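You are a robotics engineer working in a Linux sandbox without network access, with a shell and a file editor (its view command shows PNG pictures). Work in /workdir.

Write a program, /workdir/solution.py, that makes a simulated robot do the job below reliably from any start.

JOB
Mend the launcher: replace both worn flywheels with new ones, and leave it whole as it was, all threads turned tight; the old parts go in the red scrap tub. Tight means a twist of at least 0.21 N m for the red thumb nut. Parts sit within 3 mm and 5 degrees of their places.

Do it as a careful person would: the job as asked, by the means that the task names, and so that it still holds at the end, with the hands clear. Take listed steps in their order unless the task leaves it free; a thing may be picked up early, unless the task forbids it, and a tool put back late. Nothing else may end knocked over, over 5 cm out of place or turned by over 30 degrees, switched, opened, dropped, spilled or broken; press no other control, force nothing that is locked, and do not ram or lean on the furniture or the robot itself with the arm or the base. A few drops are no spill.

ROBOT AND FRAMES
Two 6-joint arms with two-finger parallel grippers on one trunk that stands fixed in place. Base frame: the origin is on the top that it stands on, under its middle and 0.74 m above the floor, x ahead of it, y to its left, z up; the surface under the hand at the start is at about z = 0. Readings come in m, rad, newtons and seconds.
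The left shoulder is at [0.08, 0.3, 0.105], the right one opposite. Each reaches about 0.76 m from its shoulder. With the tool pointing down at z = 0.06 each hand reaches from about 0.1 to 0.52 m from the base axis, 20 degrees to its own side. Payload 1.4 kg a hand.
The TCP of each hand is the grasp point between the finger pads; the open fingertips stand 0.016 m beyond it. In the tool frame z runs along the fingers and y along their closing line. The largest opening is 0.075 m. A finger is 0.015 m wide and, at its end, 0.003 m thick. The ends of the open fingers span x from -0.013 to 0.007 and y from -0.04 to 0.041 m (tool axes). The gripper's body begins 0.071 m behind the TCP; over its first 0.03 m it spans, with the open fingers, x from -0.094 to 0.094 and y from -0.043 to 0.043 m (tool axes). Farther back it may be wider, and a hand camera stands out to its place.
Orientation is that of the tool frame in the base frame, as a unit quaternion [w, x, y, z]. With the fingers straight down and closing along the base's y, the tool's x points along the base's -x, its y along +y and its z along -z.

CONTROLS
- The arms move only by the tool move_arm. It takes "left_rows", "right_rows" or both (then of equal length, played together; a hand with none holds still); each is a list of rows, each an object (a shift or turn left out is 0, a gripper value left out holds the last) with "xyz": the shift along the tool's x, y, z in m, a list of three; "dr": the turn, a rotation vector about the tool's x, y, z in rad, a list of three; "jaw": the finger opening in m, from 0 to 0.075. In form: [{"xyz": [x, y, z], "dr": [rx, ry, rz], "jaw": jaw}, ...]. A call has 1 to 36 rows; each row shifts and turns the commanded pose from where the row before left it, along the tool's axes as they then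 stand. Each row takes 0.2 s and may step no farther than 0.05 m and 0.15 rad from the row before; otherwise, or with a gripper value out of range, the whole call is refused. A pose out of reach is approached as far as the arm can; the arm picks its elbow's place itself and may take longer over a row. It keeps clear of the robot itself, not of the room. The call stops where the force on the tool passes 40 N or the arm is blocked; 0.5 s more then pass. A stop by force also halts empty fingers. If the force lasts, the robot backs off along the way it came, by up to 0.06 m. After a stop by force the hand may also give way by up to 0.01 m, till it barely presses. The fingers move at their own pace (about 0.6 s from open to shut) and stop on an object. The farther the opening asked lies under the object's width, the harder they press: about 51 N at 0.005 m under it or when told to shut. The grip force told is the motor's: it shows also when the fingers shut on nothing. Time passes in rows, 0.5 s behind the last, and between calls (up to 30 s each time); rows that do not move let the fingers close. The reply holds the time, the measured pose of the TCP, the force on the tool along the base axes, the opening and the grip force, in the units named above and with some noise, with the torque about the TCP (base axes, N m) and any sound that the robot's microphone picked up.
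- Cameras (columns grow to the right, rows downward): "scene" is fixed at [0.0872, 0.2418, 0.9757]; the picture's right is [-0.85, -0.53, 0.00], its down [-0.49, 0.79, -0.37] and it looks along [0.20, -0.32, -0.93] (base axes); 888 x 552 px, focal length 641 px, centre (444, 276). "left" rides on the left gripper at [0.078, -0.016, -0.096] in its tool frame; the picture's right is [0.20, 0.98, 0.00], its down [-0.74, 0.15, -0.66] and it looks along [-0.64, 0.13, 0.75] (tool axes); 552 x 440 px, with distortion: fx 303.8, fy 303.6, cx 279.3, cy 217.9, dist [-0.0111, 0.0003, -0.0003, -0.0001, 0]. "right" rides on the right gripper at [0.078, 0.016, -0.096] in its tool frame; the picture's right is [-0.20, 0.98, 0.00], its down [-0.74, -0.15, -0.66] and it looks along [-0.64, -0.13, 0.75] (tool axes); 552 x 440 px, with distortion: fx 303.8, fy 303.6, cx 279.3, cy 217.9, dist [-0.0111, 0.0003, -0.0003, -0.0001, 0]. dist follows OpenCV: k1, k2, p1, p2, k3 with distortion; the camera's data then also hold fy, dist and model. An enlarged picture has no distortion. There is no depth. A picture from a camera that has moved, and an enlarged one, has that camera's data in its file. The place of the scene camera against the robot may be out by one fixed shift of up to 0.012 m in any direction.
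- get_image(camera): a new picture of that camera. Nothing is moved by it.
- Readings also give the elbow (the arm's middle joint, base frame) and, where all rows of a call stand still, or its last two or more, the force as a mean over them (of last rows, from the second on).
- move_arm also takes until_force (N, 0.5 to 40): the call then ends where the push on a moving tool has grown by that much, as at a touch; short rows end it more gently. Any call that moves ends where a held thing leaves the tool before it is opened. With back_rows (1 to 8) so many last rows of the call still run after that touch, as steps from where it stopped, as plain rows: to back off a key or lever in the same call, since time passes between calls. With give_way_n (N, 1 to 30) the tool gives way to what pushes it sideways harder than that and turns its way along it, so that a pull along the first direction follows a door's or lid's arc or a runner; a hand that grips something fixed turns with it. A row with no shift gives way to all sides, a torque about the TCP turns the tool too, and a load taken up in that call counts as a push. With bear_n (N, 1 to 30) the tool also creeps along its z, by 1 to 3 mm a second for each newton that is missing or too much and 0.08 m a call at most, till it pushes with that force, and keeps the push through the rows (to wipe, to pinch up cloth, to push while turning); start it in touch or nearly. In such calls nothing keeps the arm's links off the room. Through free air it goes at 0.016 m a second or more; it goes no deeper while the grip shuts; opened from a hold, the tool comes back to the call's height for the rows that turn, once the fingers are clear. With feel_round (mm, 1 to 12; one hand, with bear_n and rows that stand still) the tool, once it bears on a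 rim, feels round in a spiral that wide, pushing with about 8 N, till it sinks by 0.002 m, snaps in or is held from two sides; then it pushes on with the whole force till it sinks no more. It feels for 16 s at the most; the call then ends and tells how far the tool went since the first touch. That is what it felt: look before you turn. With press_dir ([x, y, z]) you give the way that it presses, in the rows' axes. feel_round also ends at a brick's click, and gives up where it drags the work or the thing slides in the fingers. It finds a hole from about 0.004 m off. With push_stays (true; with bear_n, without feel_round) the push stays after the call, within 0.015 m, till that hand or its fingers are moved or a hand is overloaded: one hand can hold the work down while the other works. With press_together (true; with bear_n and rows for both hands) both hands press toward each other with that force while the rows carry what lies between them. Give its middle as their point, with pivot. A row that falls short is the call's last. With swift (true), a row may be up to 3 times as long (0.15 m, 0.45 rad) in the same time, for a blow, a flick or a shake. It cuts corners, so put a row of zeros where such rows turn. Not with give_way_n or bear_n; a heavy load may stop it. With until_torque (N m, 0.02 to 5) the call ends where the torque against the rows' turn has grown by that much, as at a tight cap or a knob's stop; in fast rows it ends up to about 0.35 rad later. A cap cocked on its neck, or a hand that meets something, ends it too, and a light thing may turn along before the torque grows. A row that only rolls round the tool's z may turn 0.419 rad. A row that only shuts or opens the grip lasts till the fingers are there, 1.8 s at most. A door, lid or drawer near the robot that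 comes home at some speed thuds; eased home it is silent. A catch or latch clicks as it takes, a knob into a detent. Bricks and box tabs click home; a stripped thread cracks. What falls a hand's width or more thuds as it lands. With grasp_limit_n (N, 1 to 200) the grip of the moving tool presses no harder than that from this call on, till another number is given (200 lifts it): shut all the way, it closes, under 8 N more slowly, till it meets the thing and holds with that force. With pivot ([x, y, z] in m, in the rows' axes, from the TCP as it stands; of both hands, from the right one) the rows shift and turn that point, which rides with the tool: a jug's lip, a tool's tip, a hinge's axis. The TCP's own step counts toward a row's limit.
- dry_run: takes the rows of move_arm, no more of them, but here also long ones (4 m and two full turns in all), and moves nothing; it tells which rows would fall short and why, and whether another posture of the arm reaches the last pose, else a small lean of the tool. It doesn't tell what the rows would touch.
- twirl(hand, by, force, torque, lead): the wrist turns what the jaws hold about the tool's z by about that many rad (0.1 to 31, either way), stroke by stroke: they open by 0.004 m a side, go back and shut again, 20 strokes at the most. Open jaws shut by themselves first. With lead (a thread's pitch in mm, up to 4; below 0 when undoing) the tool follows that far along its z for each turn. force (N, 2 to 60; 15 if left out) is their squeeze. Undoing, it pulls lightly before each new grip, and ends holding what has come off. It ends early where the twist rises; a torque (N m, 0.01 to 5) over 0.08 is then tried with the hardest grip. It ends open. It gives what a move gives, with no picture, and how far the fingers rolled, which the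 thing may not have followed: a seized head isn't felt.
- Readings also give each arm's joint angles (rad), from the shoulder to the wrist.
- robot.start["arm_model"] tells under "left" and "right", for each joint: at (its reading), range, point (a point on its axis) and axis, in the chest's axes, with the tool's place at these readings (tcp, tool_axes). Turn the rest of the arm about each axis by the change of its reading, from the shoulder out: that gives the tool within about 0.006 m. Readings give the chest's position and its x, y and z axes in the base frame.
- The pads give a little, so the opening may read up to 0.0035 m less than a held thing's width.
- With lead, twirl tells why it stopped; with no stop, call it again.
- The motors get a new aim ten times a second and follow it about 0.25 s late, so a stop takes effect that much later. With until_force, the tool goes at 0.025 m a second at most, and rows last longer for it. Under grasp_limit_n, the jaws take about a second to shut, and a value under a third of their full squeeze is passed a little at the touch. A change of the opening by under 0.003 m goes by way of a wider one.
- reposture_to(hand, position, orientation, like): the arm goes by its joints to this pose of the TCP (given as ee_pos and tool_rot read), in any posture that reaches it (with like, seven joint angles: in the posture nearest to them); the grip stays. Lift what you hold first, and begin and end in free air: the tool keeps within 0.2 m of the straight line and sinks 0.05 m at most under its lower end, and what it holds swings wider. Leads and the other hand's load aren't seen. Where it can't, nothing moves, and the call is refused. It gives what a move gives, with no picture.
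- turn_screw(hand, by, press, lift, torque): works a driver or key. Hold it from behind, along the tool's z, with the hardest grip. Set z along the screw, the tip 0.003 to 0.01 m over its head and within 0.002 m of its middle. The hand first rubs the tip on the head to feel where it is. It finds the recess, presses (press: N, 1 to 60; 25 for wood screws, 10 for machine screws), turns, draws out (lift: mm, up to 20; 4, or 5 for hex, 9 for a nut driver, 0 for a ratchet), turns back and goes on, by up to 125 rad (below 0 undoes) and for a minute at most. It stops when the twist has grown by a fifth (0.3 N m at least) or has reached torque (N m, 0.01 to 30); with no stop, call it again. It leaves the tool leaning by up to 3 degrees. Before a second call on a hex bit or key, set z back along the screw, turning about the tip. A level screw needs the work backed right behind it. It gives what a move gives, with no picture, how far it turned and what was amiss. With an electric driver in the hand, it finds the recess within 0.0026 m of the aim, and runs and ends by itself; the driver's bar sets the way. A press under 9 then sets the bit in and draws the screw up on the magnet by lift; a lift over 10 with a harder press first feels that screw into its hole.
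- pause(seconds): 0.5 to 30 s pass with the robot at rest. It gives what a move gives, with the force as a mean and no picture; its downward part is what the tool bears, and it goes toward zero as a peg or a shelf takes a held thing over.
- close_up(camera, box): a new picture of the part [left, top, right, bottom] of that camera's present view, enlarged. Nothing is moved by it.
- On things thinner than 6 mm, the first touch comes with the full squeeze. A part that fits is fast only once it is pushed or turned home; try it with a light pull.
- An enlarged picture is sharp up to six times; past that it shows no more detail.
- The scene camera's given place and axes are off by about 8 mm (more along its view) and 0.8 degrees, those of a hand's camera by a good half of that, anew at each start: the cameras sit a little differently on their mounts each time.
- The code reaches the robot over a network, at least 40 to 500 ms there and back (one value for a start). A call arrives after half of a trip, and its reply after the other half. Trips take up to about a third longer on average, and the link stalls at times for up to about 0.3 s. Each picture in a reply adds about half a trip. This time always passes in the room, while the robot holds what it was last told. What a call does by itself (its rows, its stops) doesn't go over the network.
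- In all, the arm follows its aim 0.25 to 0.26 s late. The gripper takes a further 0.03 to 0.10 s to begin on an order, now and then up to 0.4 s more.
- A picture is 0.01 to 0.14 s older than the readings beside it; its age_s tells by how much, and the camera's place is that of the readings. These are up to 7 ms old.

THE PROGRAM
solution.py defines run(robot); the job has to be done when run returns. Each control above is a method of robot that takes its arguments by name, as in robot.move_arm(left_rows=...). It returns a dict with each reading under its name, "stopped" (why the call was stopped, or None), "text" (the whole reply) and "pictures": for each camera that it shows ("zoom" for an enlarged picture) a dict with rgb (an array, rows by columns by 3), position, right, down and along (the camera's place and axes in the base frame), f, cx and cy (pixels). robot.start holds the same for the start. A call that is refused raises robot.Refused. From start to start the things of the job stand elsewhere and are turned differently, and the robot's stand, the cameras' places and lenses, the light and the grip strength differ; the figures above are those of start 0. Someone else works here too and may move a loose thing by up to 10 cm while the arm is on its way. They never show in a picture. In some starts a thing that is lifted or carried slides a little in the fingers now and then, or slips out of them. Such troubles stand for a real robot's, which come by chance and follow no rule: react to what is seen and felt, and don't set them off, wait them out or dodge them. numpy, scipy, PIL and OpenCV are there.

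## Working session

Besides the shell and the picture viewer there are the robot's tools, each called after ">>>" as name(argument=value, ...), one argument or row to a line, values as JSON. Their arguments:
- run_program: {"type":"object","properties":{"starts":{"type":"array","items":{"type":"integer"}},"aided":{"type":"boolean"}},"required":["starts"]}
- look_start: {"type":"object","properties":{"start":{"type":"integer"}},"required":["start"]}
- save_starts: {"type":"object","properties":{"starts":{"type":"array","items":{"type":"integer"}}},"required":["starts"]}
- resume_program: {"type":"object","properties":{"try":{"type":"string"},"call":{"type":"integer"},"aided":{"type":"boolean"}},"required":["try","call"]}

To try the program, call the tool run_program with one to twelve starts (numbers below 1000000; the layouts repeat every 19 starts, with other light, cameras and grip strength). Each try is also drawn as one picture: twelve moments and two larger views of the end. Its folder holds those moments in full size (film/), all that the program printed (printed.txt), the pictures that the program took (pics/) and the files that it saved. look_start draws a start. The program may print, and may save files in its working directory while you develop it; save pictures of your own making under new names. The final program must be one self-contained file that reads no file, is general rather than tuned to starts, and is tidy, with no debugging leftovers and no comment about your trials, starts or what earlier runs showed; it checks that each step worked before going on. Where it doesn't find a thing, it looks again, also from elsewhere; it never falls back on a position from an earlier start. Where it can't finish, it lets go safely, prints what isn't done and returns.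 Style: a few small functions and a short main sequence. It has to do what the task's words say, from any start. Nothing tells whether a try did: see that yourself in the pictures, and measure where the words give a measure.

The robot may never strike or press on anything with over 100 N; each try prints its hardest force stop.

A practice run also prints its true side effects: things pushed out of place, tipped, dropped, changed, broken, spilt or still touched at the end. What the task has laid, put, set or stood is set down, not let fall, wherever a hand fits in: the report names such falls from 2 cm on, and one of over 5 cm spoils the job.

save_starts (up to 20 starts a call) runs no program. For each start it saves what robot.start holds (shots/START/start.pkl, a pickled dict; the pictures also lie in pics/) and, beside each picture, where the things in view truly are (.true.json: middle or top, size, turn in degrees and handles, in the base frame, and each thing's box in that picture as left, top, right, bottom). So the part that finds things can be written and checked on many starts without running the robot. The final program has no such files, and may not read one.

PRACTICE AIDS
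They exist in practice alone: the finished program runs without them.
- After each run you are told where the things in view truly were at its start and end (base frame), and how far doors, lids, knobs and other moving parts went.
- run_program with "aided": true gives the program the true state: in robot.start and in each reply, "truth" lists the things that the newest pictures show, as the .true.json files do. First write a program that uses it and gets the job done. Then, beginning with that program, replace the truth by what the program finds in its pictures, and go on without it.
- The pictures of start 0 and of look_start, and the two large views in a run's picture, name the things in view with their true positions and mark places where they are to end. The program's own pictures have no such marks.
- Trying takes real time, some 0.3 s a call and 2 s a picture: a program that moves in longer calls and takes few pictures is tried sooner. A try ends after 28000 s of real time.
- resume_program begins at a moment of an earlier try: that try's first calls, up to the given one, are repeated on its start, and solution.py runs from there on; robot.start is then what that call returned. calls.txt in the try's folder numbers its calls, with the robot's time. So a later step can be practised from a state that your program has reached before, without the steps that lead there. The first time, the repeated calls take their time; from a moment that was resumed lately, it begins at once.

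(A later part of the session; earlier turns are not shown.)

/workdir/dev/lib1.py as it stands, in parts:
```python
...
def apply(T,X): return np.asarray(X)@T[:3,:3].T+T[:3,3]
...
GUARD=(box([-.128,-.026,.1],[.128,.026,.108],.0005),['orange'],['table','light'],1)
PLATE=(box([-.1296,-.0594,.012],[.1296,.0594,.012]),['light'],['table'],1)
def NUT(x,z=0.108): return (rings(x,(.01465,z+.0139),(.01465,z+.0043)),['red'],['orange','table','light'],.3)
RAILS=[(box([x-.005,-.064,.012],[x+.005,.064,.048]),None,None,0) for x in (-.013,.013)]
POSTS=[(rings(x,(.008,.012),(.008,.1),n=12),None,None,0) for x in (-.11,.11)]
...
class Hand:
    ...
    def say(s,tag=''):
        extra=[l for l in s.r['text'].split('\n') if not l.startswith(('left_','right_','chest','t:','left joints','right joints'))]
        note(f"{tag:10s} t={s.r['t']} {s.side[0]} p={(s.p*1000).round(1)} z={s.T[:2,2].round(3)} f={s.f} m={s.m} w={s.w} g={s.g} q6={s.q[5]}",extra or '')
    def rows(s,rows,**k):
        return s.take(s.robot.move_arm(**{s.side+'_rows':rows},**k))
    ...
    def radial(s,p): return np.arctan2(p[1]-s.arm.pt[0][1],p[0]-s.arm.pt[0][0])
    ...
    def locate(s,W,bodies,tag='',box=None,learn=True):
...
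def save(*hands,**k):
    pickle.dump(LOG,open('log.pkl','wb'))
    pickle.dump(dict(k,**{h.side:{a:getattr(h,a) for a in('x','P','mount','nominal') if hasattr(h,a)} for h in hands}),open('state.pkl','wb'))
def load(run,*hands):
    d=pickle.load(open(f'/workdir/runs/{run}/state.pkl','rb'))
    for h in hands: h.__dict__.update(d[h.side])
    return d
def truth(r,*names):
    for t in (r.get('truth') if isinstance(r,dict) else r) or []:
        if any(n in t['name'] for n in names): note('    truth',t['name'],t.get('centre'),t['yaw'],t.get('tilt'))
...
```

View /tmp/a.png

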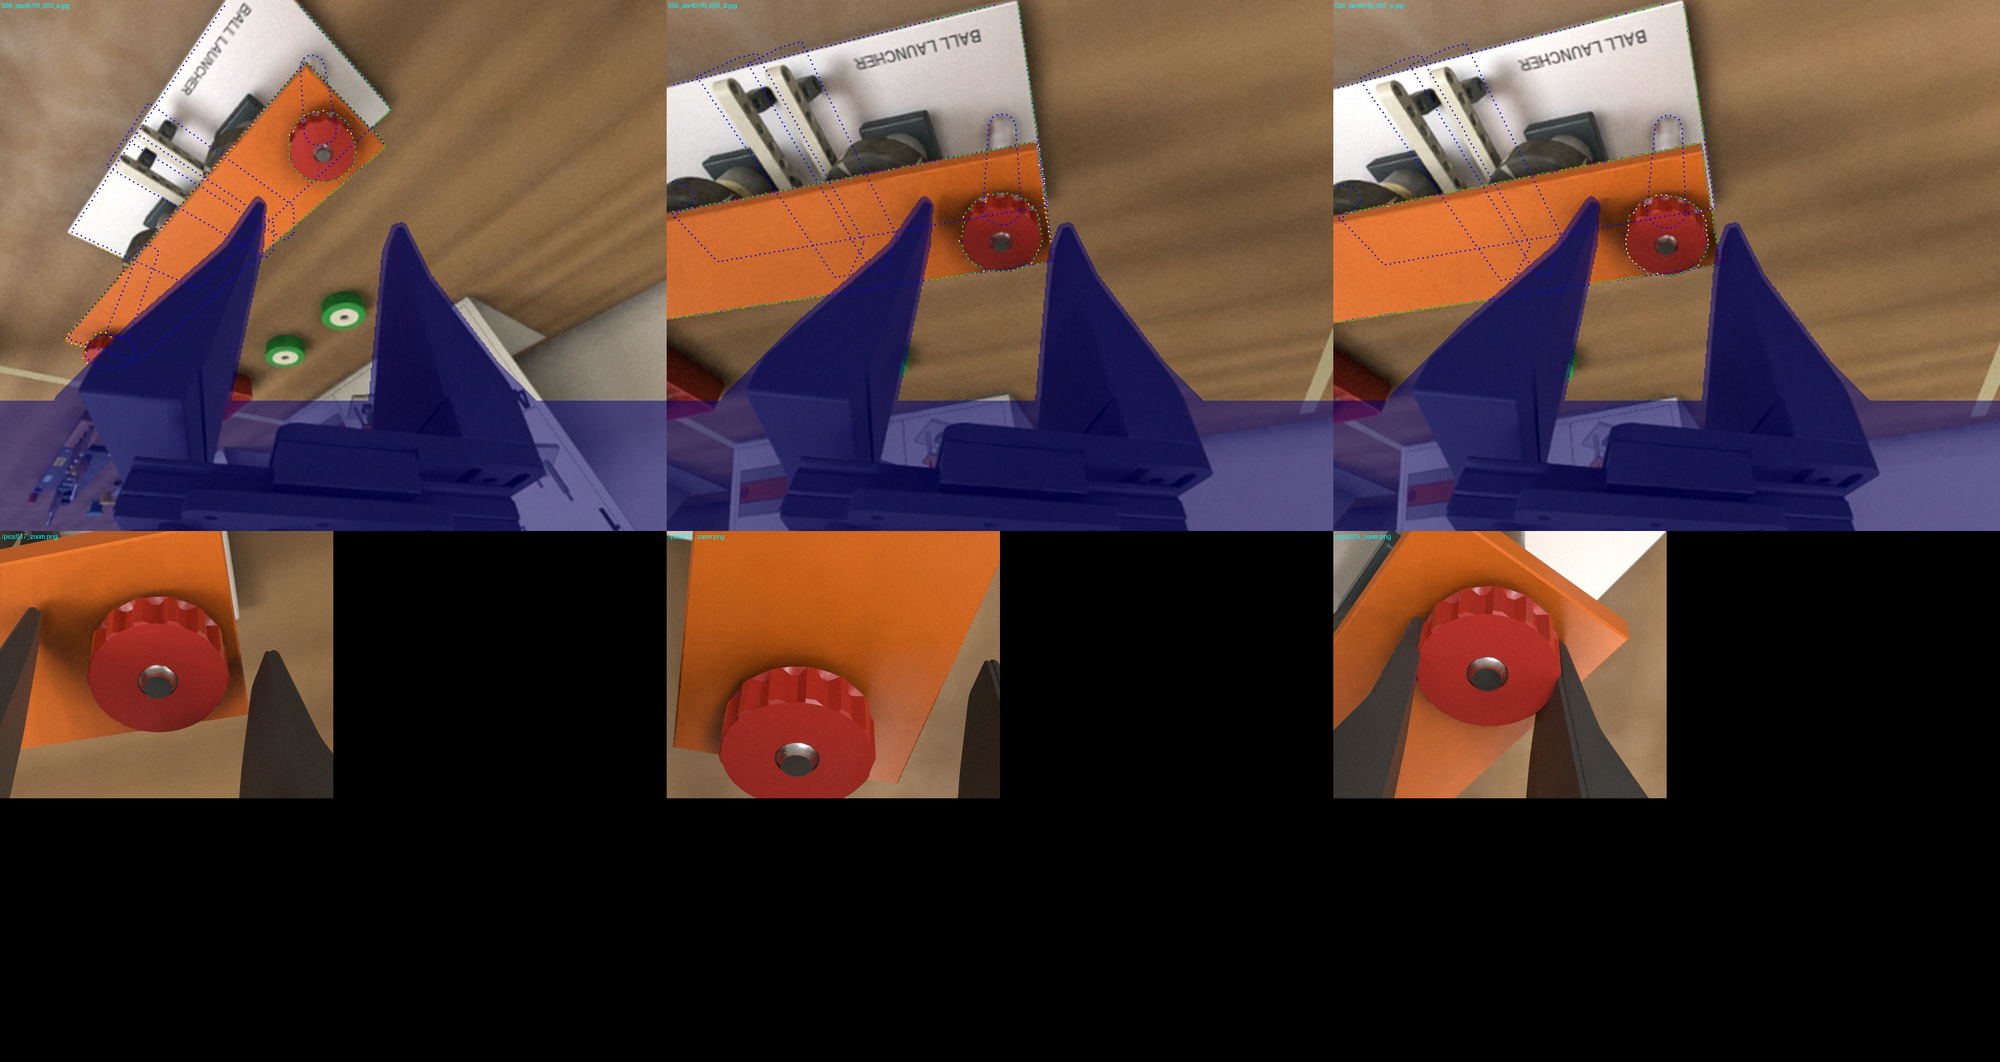

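```bash
cd /workdir; ls; ls dev runs; cat dev/lib1.py
```

```text
dev
pics
runs
shots
solution.py
start0
dev:
bund.py
col.py
e1.py
e2.py
e3.py
e4.py
fing.pkl
fing.py
fit1.pkl
kin.py
lib0.py
lib1.py
mont.py
t1.py
t2.py
t3.py
t4.py
t5.py
vis0.py

runs:
002_start0
003_start0
003_start15
003_start4
003_start5
004_start16
004_start6
005_start0
005_start10
005_start15
005_start7
006_start0
import numpy as np, cv2, pickle, os
from scipy.spatial.transform import Rotation as Rot
np.set_printoptions(precision=4,suppress=True,linewidth=170)
MODEL=pickle.load(open('/workdir/shots/0/start.pkl','rb'))
def rv(v): return cv2.Rodrigues(np.asarray(v,float))[0]
def vr(R): return Rot.from_matrix(R).as_rotvec()
def pose(p=(0,0,0),R=np.eye(3)):
    T=np.eye(4);T[:3,:3]=R;T[:3,3]=p;return T
def inv(T): return pose(-T[:3,:3].T@T[:3,3],T[:3,:3].T)
def apply(T,X): return np.asarray(X)@T[:3,:3].T+T[:3,3]
def exp(d): return pose(d[:3],rv(d[3:]))
def log(T): return np.r_[T[:3,3],vr(T[:3,:3])]
def down(yaw): return rv([0,0,yaw])@np.diag([-1.,1,-1])
def adj(T):
    R,p=T[:3,:3],T[:3,3];A=np.zeros((6,6));A[:3,:3]=A[3:,3:]=R;A[:3,3:]=np.cross(p,R.T).T;return A
def box(lo,hi,bevel=0.0):
    lo,hi=np.array(lo,float),np.array(hi,float);out=[]
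    for k in range(3):
        cut=np.where(np.arange(3)==k,0,bevel)
        out+=[np.where([i&1,i&2,i&4],hi-cut,lo+cut) for i in range(8)]
    return np.array(out)
def rings(x,*rz,n=72):
    a=np.arange(n)*2*np.pi/n
    return np.vstack([np.c_[x+r*np.cos(a),r*np.sin(a),np.full(n,z)] for r,z in rz])
FINGERS=np.array([[5.91,-21.58,-46.04],[5.57,-7.82,-12.4],[5.57,-2.81,15.58],[2.29,-0.83,18.31],[-10.19,0.13,10.66],[-59.26,-2.94,-45.61],
 [-48.69,1.78,-33.37],[-7.26,-0.43,13.91],[4.31,0.01,15.35],[5.69,2.38,15.34],[5.94,7.07,-12.46],[6.25,19.63,-43.32]])/1000
def fingers(side,w):
    X=FINGERS+np.outer(np.repeat([-w/2,w/2],6),[0,1,0])
    return (X if side=='left' else (X*[1,-1,1])[::-1]).reshape(2,6,3)
def sample(img,u):
    u=u.astype(np.float32)
    return cv2.remap(img,u[...,0],u[...,1],cv2.INTER_LINEAR,borderMode=cv2.BORDER_CONSTANT,borderValue=0)
class View:
    def __init__(s,pic):
        s.rgb=pic['rgb'];s.h,s.w=s.rgb.shape[:2]
        s.f=np.array([pic['f'],pic.get('fy',pic['f'])]);s.c=np.array([pic['cx'],pic['cy']])-0.5
        s.dist=np.array(pic.get('dist',np.zeros(5)),float)
        s.given=pose(pic['position'],Rot.from_matrix(np.c_[pic['right'],pic['down'],pic['along']]).as_matrix())
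        s.img=s.rgb.astype(np.float32)
        g=cv2.GaussianBlur(s.img,(0,0),0.7)+6
        a=np.log(g[...,0]/g[...,1]);b=np.log(g[...,1]/g[...,2]);v=g.max(2)
        s.a,s.b,s.v=a,b,v;s.lum=np.log(g.mean(2)+4)
        m={}
        m['orange']=(a>0.52)&(b>0.33)&(b>0.55*a)
        m['red']=(a>0.52)&~m['orange']
        m['green']=a<-0.3
        neutral=(a<0.2)&(b<0.27)&~m['green']
        m['light']=neutral&(v>95)
        m['table']=~neutral&(a<0.52)&(a>0.12)&(v>60)
        m['dark']=(a<0.52)&~m['green']&~m['light']&~m['table']
        s.m={k:x.astype(np.float32) for k,x in m.items()}
        s.hidden=np.zeros((s.h,s.w),np.uint8)
    def distort(s,n):
        x,y=n[...,0],n[...,1];r2=np.minimum(x*x+y*y,3);k1,k2,p1,p2,k3=s.dist
        k=1+r2*(k1+r2*(k2+r2*k3))
        return np.stack([x*k+2*p1*x*y+p2*(r2+2*x*x),y*k+p1*(r2+2*y*y)+2*p2*x*y],-1)*s.f+s.c
    def px(s,X): return s.distort(X[...,:2]/np.maximum(X[...,2:],0.005))
    def ray(s,u):
        u=np.asarray(u,float);n=(u-s.c)/s.f
        for _ in range(8): n=n+(u-s.distort(n))/s.f
        return np.concatenate([n,np.ones(n.shape[:-1]+(1,))],-1)
    def cover(s,mask,X,grow=3):
        u=cv2.convexHull(np.clip(s.px(X),-9000,9000).astype(np.int32))
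        cv2.fillConvexPoly(mask,u,1);cv2.polylines(mask,[u],True,1,2*grow+1)
def subpix(view,u,nor,s0):
    t=np.arange(-3,3.01,0.5)
    for _ in range(2):
        P=(sample(view.img,u[:,None]+(s0[:,None]+t)[...,None]*nor[:,None])/255)**GAMMA
        ci,co=P[:,:2].mean(1),P[:,-2:].mean(1);dc=ci-co
        w=np.clip(((P-co[:,None])*dc[:,None]).sum(2)/((dc*dc).sum(1)[:,None]+1e-9),-0.2,1.2)
        s0=s0+np.clip((w.mean(1)-0.5)*6.5,-1.5,1.5)
    return s0
GAMMA=1.0
def outline(view,X,gap=4.0):
    X=X[X[:,2]>0.02]
    if len(X)<3: return np.zeros((0,3)),np.zeros((0,2)),np.zeros((0,2))
    n=X[:,:2]/X[:,2:]
    idx=cv2.convexHull((n*1000).astype(np.float32),returnPoints=False)[:,0]
    idx=np.r_[idx,idx[0]];n=n[idx];z=X[idx,2]
    d=np.diff(n,axis=0);l=np.linalg.norm(d,axis=1)+1e-12;cum=np.r_[0,np.cumsum(l)]
    t=np.arange(0.5*gap/view.f[0],cum[-1],gap/view.f[0]);k=np.searchsorted(cum,t)-1;a=(t-cum[k])/l[k]
    m=n[k]+a[:,None]*d[k];zz=1/((1-a)/z[k]+a/z[k+1])
    nor=np.c_[d[k,1],-d[k,0]]/l[k,None]
    nor*=np.sign(((m-n.mean(0))*nor).sum(1))[:,None]
    u=view.distort(m)
    ok=(np.abs(m)<1.6).all(1)&(u[:,0]>3)&(u[:,0]<view.w-4)&(u[:,1]>3)&(u[:,1]<view.h-4)
    return (np.c_[m,np.ones(len(m))]*zz[:,None])[ok],u[ok],nor[ok]
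def edges(view,u,nor,inside,outside,reach):
    s=np.arange(-reach-6,reach+7,dtype=float)
    U=u[:,None]+s[None,:,None]*nor[:,None];free=1-view.hidden
    mi=sample(sum(view.m[c] for c in inside)*free,U);mo=sample(sum(view.m[c] for c in outside)*free,U)
    n=2*reach+1
    sc=sum(mi[:,6-k:6-k+n] for k in (2,3,4))*sum(mo[:,6+k:6+k+n] for k in (2,3,4))/9
    sc2=sc+0.1*(mi[:,5:5+n]+mo[:,7:7+n])-0.3*np.abs(s[6:-6])/(reach+3)
    j=sc2.argmax(1);ok=sc[np.arange(len(j)),j]>0.6
    return subpix(view,u,nor,s[6:-6][j]),ok
def solve(view,T,T0,P0,X,U,N,W,reach):
    for it in range(6):
        Y=apply(T,X);r=((view.px(Y)-U)*N).sum(1)
        g=np.c_[N*view.f/Y[:,2:],-(N*view.f*Y[:,:2]).sum(1)/Y[:,2]**2]@T[:3,:3]
        J=np.c_[g,np.cross(X,g)]
        c=max(0.6,reach/(3+it));w=W/(1+(r/c)**2)**2/max(1,c)**2
        H=J.T@(J*w[:,None])
        T=T@exp(-np.linalg.solve(H+P0,J.T@(w*r)+P0@log(inv(T0)@T)))
    return T,H,r
def fit(view,T0,cov,bodies,reaches,T=None):
    """T0: object in camera, cov: its covariance in the object's frame."""
    T=T0.copy() if T is None else T;P0=np.linalg.inv(cov);info=None
    for reach in reaches:
        out=[];covered=view.hidden.copy();seen=0
        for bi,(pts,inside,outside,wt) in enumerate(bodies):
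            Y=apply(T,pts)
            if inside:
                X,u,nor=outline(view,Y);k=covered[u[:,1].astype(int),u[:,0].astype(int)]==0
                X,u,nor=X[k],u[k],nor[k];seen+=len(u)
                if len(u):
                    s0,ok=edges(view,u,nor,inside,outside,reach)
                    out.append((apply(inv(T),X[ok]),(u+s0[:,None]*nor)[ok],nor[ok],np.full(ok.sum(),wt*1.0),np.full(ok.sum(),bi)))
            view.cover(covered,Y)
        if not out: return T,dict(good=0,seen=0,H=np.zeros((6,6)),U=[],r=[])
        X,U,N,W,I=map(np.concatenate,zip(*out))
        T,H,r=solve(view,T,T0,P0,X,U,N,W,reach)
        info=dict(X=X,U=U,N=N,r=r,I=I,H=H,W=W,seen=seen,good=int((np.abs(r)<1).sum()))
    return T,info
def finger_points(view,T,side,w):
    Y,N=[],[]
    for F in fingers(side,w):
        for a,b in zip(apply(T,F[:-1]),apply(T,F[1:])):
            d=view.px(b)-view.px(a);n=int(np.clip(np.linalg.norm(d)/4,2,12))
            Y+=[a+(b-a)*(k+1)/(n+1) for k in range(n)];N+=[np.array([d[1],-d[0]])/np.linalg.norm(d)]*n
    return np.array(Y),np.array(N)
def fit_mount(view,nominal,side,w):
    T0=inv(nominal);Y,N=finger_points(view,T0,side,w)
    g=np.mgrid[-9:9.1:0.6,-9:9.1:0.6,-15:15.1:1.2].reshape(3,-1).T*1e-3
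    U=view.px(Y[None]+g[:,None]);sc=np.clip(sample(view.lum,U+2*N)-sample(view.lum,U-2*N),-0.5,0.5).mean(1)
    T=pose(g[sc.argmax()])@T0;A=adj(inv(T0));P0=np.linalg.inv(A@np.diag(np.array([.003,.003,.005,.005,.005,.005])**2)@A.T)
    for reach in (4,3,2):
        Y,N=finger_points(view,T,side,w);u=view.px(Y);s=np.arange(-reach,reach+0.1,0.5);U=u[:,None]+s[None,:,None]*N[:,None]
        G=sample(view.lum,U+1.5*N[:,None])-sample(view.lum,U-1.5*N[:,None]);ok=G.max(1)>0.15
        s0=subpix(view,u,N,s[G.argmax(1)])
        T,H,r=solve(view,T,T0,P0,apply(inv(T),Y[ok]),(u+s0[:,None]*N)[ok],N[ok],np.full(ok.sum(),8.),reach)
    return inv(T),(np.abs(r)<0.7).sum()/len(Y)
def draw(view,T,bodies,info=None,k=2,im=None):
    if im is None:
        im=view.rgb.copy();im[view.hidden>0]=im[view.hidden>0]//2+np.uint8([0,0,60])
        im=cv2.resize(im,None,fx=k,fy=k,interpolation=cv2.INTER_CUBIC)
    for b in bodies:
        X,u,n=outline(view,apply(T,b[0]))
        for p in u: cv2.circle(im,tuple(((p+0.5)*k).astype(int)),1,(0,0,255),-1)
    if info:
        for p,r in zip(info['U'],info['r']): cv2.circle(im,tuple(((p+0.5)*k).astype(int)),1,(0,255,0) if abs(r)<0.7 else (255,255,0),-1)
    return im
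GUARD=(box([-.128,-.026,.1],[.128,.026,.108],.0005),['orange'],['table','light'],1)
PLATE=(box([-.1296,-.0594,.012],[.1296,.0594,.012]),['light'],['table'],1)
def NUT(x,z=0.108): return (rings(x,(.01465,z+.0139),(.01465,z+.0043)),['red'],['orange','table','light'],.3)
RAILS=[(box([x-.005,-.064,.012],[x+.005,.064,.048]),None,None,0) for x in (-.013,.013)]
POSTS=[(rings(x,(.008,.012),(.008,.1),n=12),None,None,0) for x in (-.11,.11)]
class Arm:
    def __init__(s, start, side):
        m=start['arm_model'][side]
        s.idx=[0,1,3,4,5,6]
        s.at=np.array(m['at'])[s.idx]; s.rng=np.array(m['range'])[s.idx]
        s.pt=np.array(m['point'])[s.idx]+np.array(start['chest position'])
        s.ax=np.array(m['axis'])[s.idx]; s.ax/=np.linalg.norm(s.ax,axis=1)[:,None]
        s.T0=pose(np.array(m['tcp'])+np.array(start['chest position']),Rot.from_matrix(np.array(m['tool_axes']).T).as_matrix())
    def fk(s,q):
        T=np.eye(4);A=[];P=[]
        for i in range(6):
            A.append(T[:3,:3]@s.ax[i]);P.append(apply(T,s.pt[i]))
            R=rv(s.ax[i]*(q[i]-s.at[i]));T=T@pose(s.pt[i]-R@s.pt[i],R)
        T=T@s.T0;A=np.array(A)
        return T,np.vstack([np.cross(A,T[:3,3]-np.array(P)).T,A.T])
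    def ik(s,T,q=None):
        q=s.at.copy() if q is None else q.copy()
        for _ in range(60):
            F,J=s.fk(q);e=np.r_[T[:3,3]-F[:3,3],vr(T[:3,:3]@F[:3,:3].T)]
            if np.abs(e).max()<1e-5:break
            d=np.linalg.solve(J.T@J+1e-5*np.eye(6),J.T@e)
            q+=d*min(1,0.4/np.abs(d).max())
        return q,np.abs(e).max()
LOG=[]
def note(*a):
    with open('notes.txt','a') as f: print(*a,file=f)
class Hand:
    def __init__(s,robot,side):
        s.robot,s.side=robot,side; s.arm=Arm(MODEL,side)
        s.take(robot.start if side+'_ee_pos' in robot.start else robot.pause(seconds=0.5))
        s.x=np.zeros(12);s.P=np.diag(np.array([.02,.015,.015,.05,.05,.05,.012,.012,.008,.001,.001,.001])**2)
        s.fix=np.eye(4)
    def take(s,r):
        s.r=r; k=s.side;q=r[k+'_tool_rot']
        s.read=pose(r[k+'_ee_pos'],Rot.from_quat([q[1],q[2],q[3],q[0]]).as_matrix()); s.q=np.array(r[k+'_joint angles'])[s.arm.idx]
        s.f=np.array(r[k+'_contact_force']); s.m=np.array(r[k+'_moment']); s.w=r[k+'_width']; s.g=r[k+'_grip_force']
        return r
    def model(s,q,x=None):
        x=s.x if x is None else x
        return pose(x[6:9])@s.arm.fk(q+x[:6])[0]@pose(x[9:])
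    def tool(s,x=None): return s.model(s.q,x)@inv(s.arm.fk(s.q)[0])@s.read
    @property
    def T(s): return s.fix@s.tool()
    @property
    def p(s): return s.T[:3,3]
    def joints(s,T):
        q,e=s.arm.ik(pose(-s.x[6:9])@T@pose(-s.x[9:]));return q-s.x[:6],e
    def ok(s,T,m=0.03):
        q,e=s.joints(T)
        return e<1e-3 and (q>s.arm.rng[:,0]+m).all() and (q<s.arm.rng[:,1]-m).all() and q[2]>0.5
    def say(s,tag=''):
        extra=[l for l in s.r['text'].split('\n') if not l.startswith(('left_','right_','chest','t:','left joints','right joints'))]
        note(f"{tag:10s} t={s.r['t']} {s.side[0]} p={(s.p*1000).round(1)} z={s.T[:2,2].round(3)} f={s.f} m={s.m} w={s.w} g={s.g} q6={s.q[5]}",extra or '')
    def rows(s,rows,**k):
        return s.take(s.robot.move_arm(**{s.side+'_rows':rows},**k))
    def lean(s,p,yaw,tilt=0.0):
        d=np.array(p[:2])-s.arm.pt[0][:2]; d/=np.linalg.norm(d)
        while True:
            T=pose(p,rv(np.array([d[1],-d[0],0])*tilt)@down(yaw))
            if s.ok(T) or tilt>1.2: return T
            tilt+=0.02
    def radial(s,p): return np.arctan2(p[1]-s.arm.pt[0][1],p[0]-s.arm.pt[0][0])
    def goto(s,*poses,jaw=None,step=0.03,astep=0.12,**k):
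        rows=[];A=s.arm.fk(s.joints(s.tool())[0])[0]
        for T in poses:
            B=s.arm.fk(s.joints(inv(s.fix)@T)[0])[0]
            d=B[:3,3]-A[:3,3];w=vr(A[:3,:3].T@B[:3,:3]);n=max(1,int(np.ceil(max(np.linalg.norm(d)/step,np.linalg.norm(w)/astep))))
            rows+=[{'xyz':((A[:3,:3]@rv(w*i/n)).T@d/n).tolist(),'dr':(w/n).tolist()} for i in range(n)]
            A=B
        if jaw is not None: rows[0]['jaw']=jaw
        for i in range(0,len(rows),36):
            r=s.rows(rows[i:i+36],**k)
            if r['stopped']:break
        return r
    def shift(s,d,**k): return s.goto(pose(d)@s.T,**k)
    def pic(s,tag='',box=None):
        r=s.robot.get_image(camera=s.side) if box is None else s.robot.close_up(camera=s.side,box=[int(b) for b in box])
        pc=r['pictures'][s.side if box is None else 'zoom'];v=View(pc);s.truth=r.get('truth')
        if not hasattr(s,'mount'):
            s.nominal=inv(s.read)@v.given;s.mount,g=fit_mount(v,s.nominal,s.side,s.w);note('mount',s.side,log(inv(s.nominal)@s.mount)*1000,g)
        for F in fingers(s.side,s.w):
            Y=apply(inv(s.mount),F);u=v.px(Y);u=np.vstack([u,[u[-1,0]+60,u[-1,1]+60],[u[-1,0]+60,4000],[u[0,0]-60,4000],[u[0,0]-60,u[0,1]+60]]).astype(np.int32)
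            cv2.fillPoly(v.hidden,[u],1);cv2.polylines(v.hidden,[u],True,1,5)
        v.hidden[int(v.px(np.array([0,0.38,1]))[1]):]=1
        LOG.append(dict(tag=tag,side=s.side,read=s.read,q=s.q,w=s.w,f=s.f,pic=pc,truth=r.get('truth'),mount=s.mount,T=s.T,hidden=v.hidden))
        return v
    def locate(s,W,bodies,tag='',box=None,learn=True):
        v=s.pic(tag,box);T0=s.tool()
        J=np.array([log(inv(T0)@s.tool(s.x+1e-5*e))/1e-5 for e in np.eye(12)]).T
        Q=np.diag(np.array([.001]*3+[.005]*3)**2);S=J@s.P@J.T+Q;A=adj(inv(W)@T0)
        P=inv(T0@s.mount)@W;T=None
        if S[3,3]>0.02**2: T,info=fit(v,P,A@S@A.T,[b for b in bodies if b is not PLATE],(50,30,15,8))
        T,info=fit(v,P,A@S@A.T,bodies,(15,8,4,3),T)
        true=W@inv(T)@inv(s.mount);e=log(inv(T0)@true)
        if learn:
            K=s.P@J.T@np.linalg.inv(S);post=np.linalg.inv(np.linalg.inv(S)+A.T@info['H']@A*0.3)
            s.x=s.x+K@e;s.P=s.P-K@(S-post)@K.T
        s.fix=true@inv(s.tool())
        note('  locate',tag,s.side,'e',(e[:3]*1000).round(1),np.degrees(e[3:]).round(2),info['good'],info['seen'],'p',(s.p*1000).round(1))
        LOG[-1].update(fit=T,W=W)
        cv2.imwrite(f'fit_{len(LOG):03d}_{tag}.jpg',draw(v,T,bodies,info)[...,::-1])
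        return v
def save(*hands,**k):
    pickle.dump(LOG,open('log.pkl','wb'))
    pickle.dump(dict(k,**{h.side:{a:getattr(h,a) for a in('x','P','mount','nominal') if hasattr(h,a)} for h in hands}),open('state.pkl','wb'))
def load(run,*hands):
    d=pickle.load(open(f'/workdir/runs/{run}/state.pkl','rb'))
    for h in hands: h.__dict__.update(d[h.side])
    return d
def truth(r,*names):
    for t in (r.get('truth') if isinstance(r,dict) else r) or []:
        if any(n in t['name'] for n in names): note('    truth',t['name'],t.get('centre'),t['yaw'],t.get('tilt'))
def launcher_truth(start):
    a,b=sorted([np.array(t['centre']) for t in start['truth'] if t['name']=='red thumb nut'],key=lambda c:-c[1]);c=(a+b)/2
    return pose([c[0],c[1],0],rv([0,0,np.arctan2(b[1]-a[1],b[0]-a[0])]))
```

```bash
cd /workdir; cat dev/e4.py; cat runs/006_start0/calls.txt; cat runs/006_start0/printed.txt | head -50; cat shots/0/pics/*scene*.true.json | head -150
```

```text
def run(robot):
    L=Hand(robot,'left');R=Hand(robot,'right');W=launcher_truth(robot.start)
    try:
        for H in (L,R):
            H.pic('start');H.goto(H.lean(H.p+[0,0,0.07],0))
        B=[NUT(-.11),NUT(.11),GUARD]+RAILS+POSTS+[PLATE]
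        H=L;n=apply(W,[-.11,0,.122]);yaw=H.radial(n)
        H.goto(H.lean(n+[0,0,.05],yaw-0.5),jaw=0.05);H.locate(W,B,'a')
        H.goto(H.lean(n+[0,0,.03],yaw+0.3));H.locate(W,B,'b')
        H.goto(H.lean(n+[0,0,.025],yaw));H.locate(W,B,'c');H.say('above')
        H.goto(H.lean(n+[0,0,.004],yaw),step=0.01);H.locate(W,B,'d');H.say('at')
        H.goto(H.lean(n+[0,0,.004],yaw),step=0.01);H.locate(W,B,'e');H.say('at')
        H.pic('z',[200,130,360,260])
        for k in range(4):
            r=H.take(robot.twirl(hand='left',by=-6.28,lead=-1.25,force=30));H.say('twirl');truth(r,'nut','launcher base')
            H.locate(W,B,'t',learn=False);H.pic('z',[200,130,360,260])
            if H.g>5:break
    finally: save(L,R,W=W)
1 0.1 s get_image
2 1.8 s move_arm
3 1.9 s get_image
4 3.5 s move_arm
5 6.0 s move_arm
6 6.1 s get_image
7 8.5 s move_arm
8 8.6 s get_image
9 10.0 s move_arm
10 10.1 s get_image
11 11.3 s move_arm
12 11.4 s get_image
13 12.4 s move_arm
14 12.6 s get_image
15 12.8 s close_up
16 85.8 s twirl
17 85.9 s get_image
18 86.2 s close_up
19 160.9 s twirl
20 161.0 s get_image
21 161.3 s close_up
{"time_s": 0.0, "things": [{"name": "launcher base", "centre": [0.213, 0.09, 0.062], "size": [0.26, 0.12, 0.124], "yaw": -98.0, "tilt": 0, "foot_top_z": [0.0, 0.124], "box": [345, 302, 514, 480]}, {"name": "wheel guard", "centre": [0.213, 0.09, 0.104], "size": [0.256, 0.052, 0.008], "yaw": -98.0, "tilt": 0, "foot_top_z": [0.1, 0.108], "box": [354, 295, 501, 457]}, {"name": "new flywheel", "centre": [0.403, -0.105, 0.01], "size": [0.052, 0.052, 0.02], "yaw": -115.0, "tilt": 0, "foot_top_z": [0.0, 0.02], "box": [383, 214, 414, 246]}, {"name": "new flywheel", "centre": [0.414, 0.004, 0.01], "size": [0.052, 0.052, 0.02], "yaw": -38.0, "tilt": 0, "foot_top_z": [0.0, 0.02], "box":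 [340, 262, 373, 295]}, {"name": "red thumb nut", "centre": [0.228, 0.199, 0.115], "size": [0.03, 0.03, 0.014], "yaw": -98.0, "tilt": 0, "foot_top_z": [0.108, 0.122], "box": [364, 420, 387, 444]}, {"name": "red thumb nut", "centre": [0.198, -0.019, 0.115], "size": [0.03, 0.03, 0.014], "yaw": -98.0, "tilt": 0, "foot_top_z": [0.108, 0.122], "box": [469, 301, 490, 323]}, {"name": "worn flywheel", "centre": [0.22, 0.14, 0.069], "size": [0.052, 0.052, 0.02], "yaw": -98.0, "tilt": 0, "foot_top_z": [0.059, 0.079], "box": [411, 408, 425, 424]}, {"name": "worn flywheel", "centre": [0.206, 0.039, 0.069], "size": [0.052, 0.052, 0.02], "yaw": -98.0, "tilt": 0, "foot_top_z": [0.059, 0.079], "box": [457, 354, 470, 370]}, {"name": "red scrap tub", "top": [0.332, -0.245, 0.004], "size": [0.086, 0.146], "yaw": -90.0}, {"name": "scrap tub", "centre": [0.332, -0.245, 0.018], "size": [0.1, 0.16, 0.035], "yaw": -90.0, "tilt": 0, "foot_top_z": [0.0, 0.035], "box": [425, 141, 531, 229]}, {"name": "drum gear", "centre": [0.422, -0.405, 0.018], "size": [0.054, 0.054, 0.035], "yaw": -79.0, "tilt": 0, "foot_top_z": [0.0, 0.035], "box": [465, 89, 493, 116]}, {"name": "double gear", "centre": [0.337, -0.415, 0.01], "size": [0.054, 0.054, 0.019], "yaw": -73.0, "tilt": 0, "foot_top_z": [0.0, 0.019], "box": [508, 106, 538, 133]}, {"name": "steel axle", "centre": [0.252, -0.42, 0.035], "size": [0.008, 0.008, 0.06], "yaw": -90.0, "tilt": 0, "foot_top_z": [0.005, 0.065], "box": [564, 116, 573, 134]}, {"name": "double gear", "centre": [0.412, -0.495, 0.01], "size": [0.054, 0.054, 0.019], "yaw": -56.0, "tilt": 0, "foot_top_z": [0.0, 0.019], "box": [494, 59, 523, 84]}, {"name": "crank pinion", "centre": [0.332, -0.5, 0.028], "size": [0.03, 0.028, 0.055], "yaw": -90.0, "tilt": 0, "foot_top_z": [0.0, 0.055], "box":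 [539, 67, 555, 95]}, {"name": "axle block", "centre": [0.252, -0.465, 0.011], "size": [0.124, 0.036, 0.022], "yaw": -90.0, "tilt": 0, "foot_top_z": [0.0, 0.022], "box": [552, 111, 584, 150]}]}
```

View /workdir/start0/pics/000_scene.png

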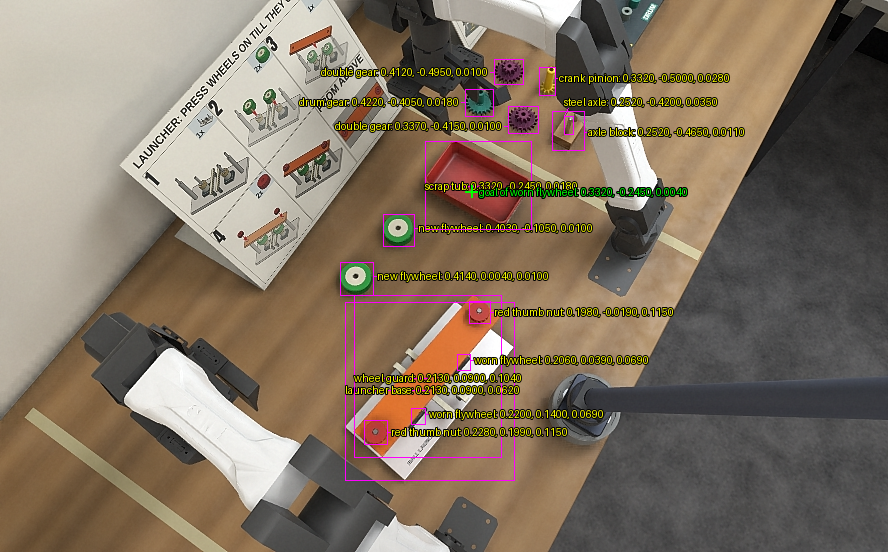

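```bash
cd /workdir; cat > dev/e5.py <<'EOF'
def run(robot):
    L=Hand(robot,'left');R=Hand(robot,'right');W=load('006_start0',L,R)['W']
    try:
        B=[NUT(-.11),NUT(.11),GUARD]+RAILS+POSTS+[PLATE]
        H=L;n=apply(W,[-.11,0,.122]);yaw=H.radial(n)
        H.locate(W,B,'e',learn=False);H.say('at')
        def roll(a,n=None,**k):
            n=n or int(np.ceil(abs(a)/0.4))
            return H.rows([{'dr':[0,0,a/n]}]*n,**k)
        def look(tag):
            r=robot.close_up(camera='left',box=[200,130,360,260]);truth(r,'nut','launcher base')
        roll(1.5);H.say('back')
        for k in range(6):
            H.rows([{'jaw':0.0}],grasp_limit_n=25);H.say('grip')
            if k==0:
                for j in range(6):
                    roll(-0.05);H.say('roll')
                roll(-2.7)
            else: roll(-3.0)
            H.say('rolled');look('r')
            H.rows([{'jaw':0.042}]);H.say('open')
            roll(3.0);H.say('back')
        H.locate(W,B,'e',learn=False);H.say('at')
    finally: save(L,R,W=W)
EOF
cat dev/lib1.py dev/e5.py > solution.py
```

```text
(no output)
```

>>> resume_program(
  try="006_start0",
  call=15,
  aided=true,
)

```text
start 0: the program ran to its end; ended at 64 s after 39 calls; force stops 0; side effects: none; picture: runs/007_start0/film.png
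truly, at the start (base frame, m): launcher base middle [0.213, 0.09, 0.062], turned -98.0 degrees; wheel guard middle [0.213, 0.09, 0.104], turned -98.0 degrees; new flywheel middle [0.403, -0.105, 0.01], turned -115.0 degrees; new flywheel middle [0.414, 0.004, 0.01], turned -38.0 degrees; red thumb nut middle [0.228, 0.199, 0.115], turned -98.0 degrees; red thumb nut middle [0.198, -0.019, 0.115], turned -98.0 degrees; worn flywheel middle [0.22, 0.14, 0.069], turned -98.0 degrees; worn flywheel middle [0.206, 0.039, 0.069], turned -98.0 degrees; red scrap tub top [0.332, -0.245, 0.004], turned -90.0 degrees; scrap tub middle [0.332, -0.245, 0.018], turned -90.0 degrees; drum gear middle [0.422, -0.405, 0.018], turned -79.0 degrees; double gear middle [0.337, -0.415, 0.01], turned -73.0 degrees; steel axle middle [0.252, -0.42, 0.035], turned -90.0 degrees; double gear middle [0.412, -0.495, 0.01], turned -56.0 degrees; crank pinion middle [0.332, -0.5, 0.028], turned -90.0 degrees; axle block middle [0.252, -0.465, 0.011], turned -90.0 degrees
truly, at the end (base frame, m): launcher base middle [0.215, 0.09, 0.062], turned -99.0 degrees; wheel guard middle [0.215, 0.09, 0.104], turned -99.0 degrees; new flywheel middle [0.403, -0.105, 0.01], turned -115.0 degrees; new flywheel middle [0.414, 0.004, 0.01], turned -38.0 degrees; red thumb nut middle [0.231, 0.199, 0.119], turned -152.0 degrees; red thumb nut middle [0.198, -0.019, 0.115], turned -99.0 degrees; worn flywheel middle [0.207, 0.04, 0.069], turned -99.0 degrees; red scrap tub top [0.332, -0.245, 0.004], turned -90.0 degrees; scrap tub middle [0.332, -0.245, 0.018], turned -90.0 degrees; drum gear middle [0.422, -0.405, 0.018], turned -79.0 degrees; double gear middle [0.337, -0.415, 0.01], turned -73.0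 degrees; steel axle middle [0.252, -0.42, 0.035], turned -90.0 degrees; steel axle middle [0.252, -0.45, 0.035], turned -90.0 degrees; double gear middle [0.412, -0.495, 0.01], turned -56.0 degrees; crank pinion middle [0.332, -0.5, 0.028], turned -90.0 degrees; axle block middle [0.252, -0.465, 0.011], turned -90.0 degrees
```

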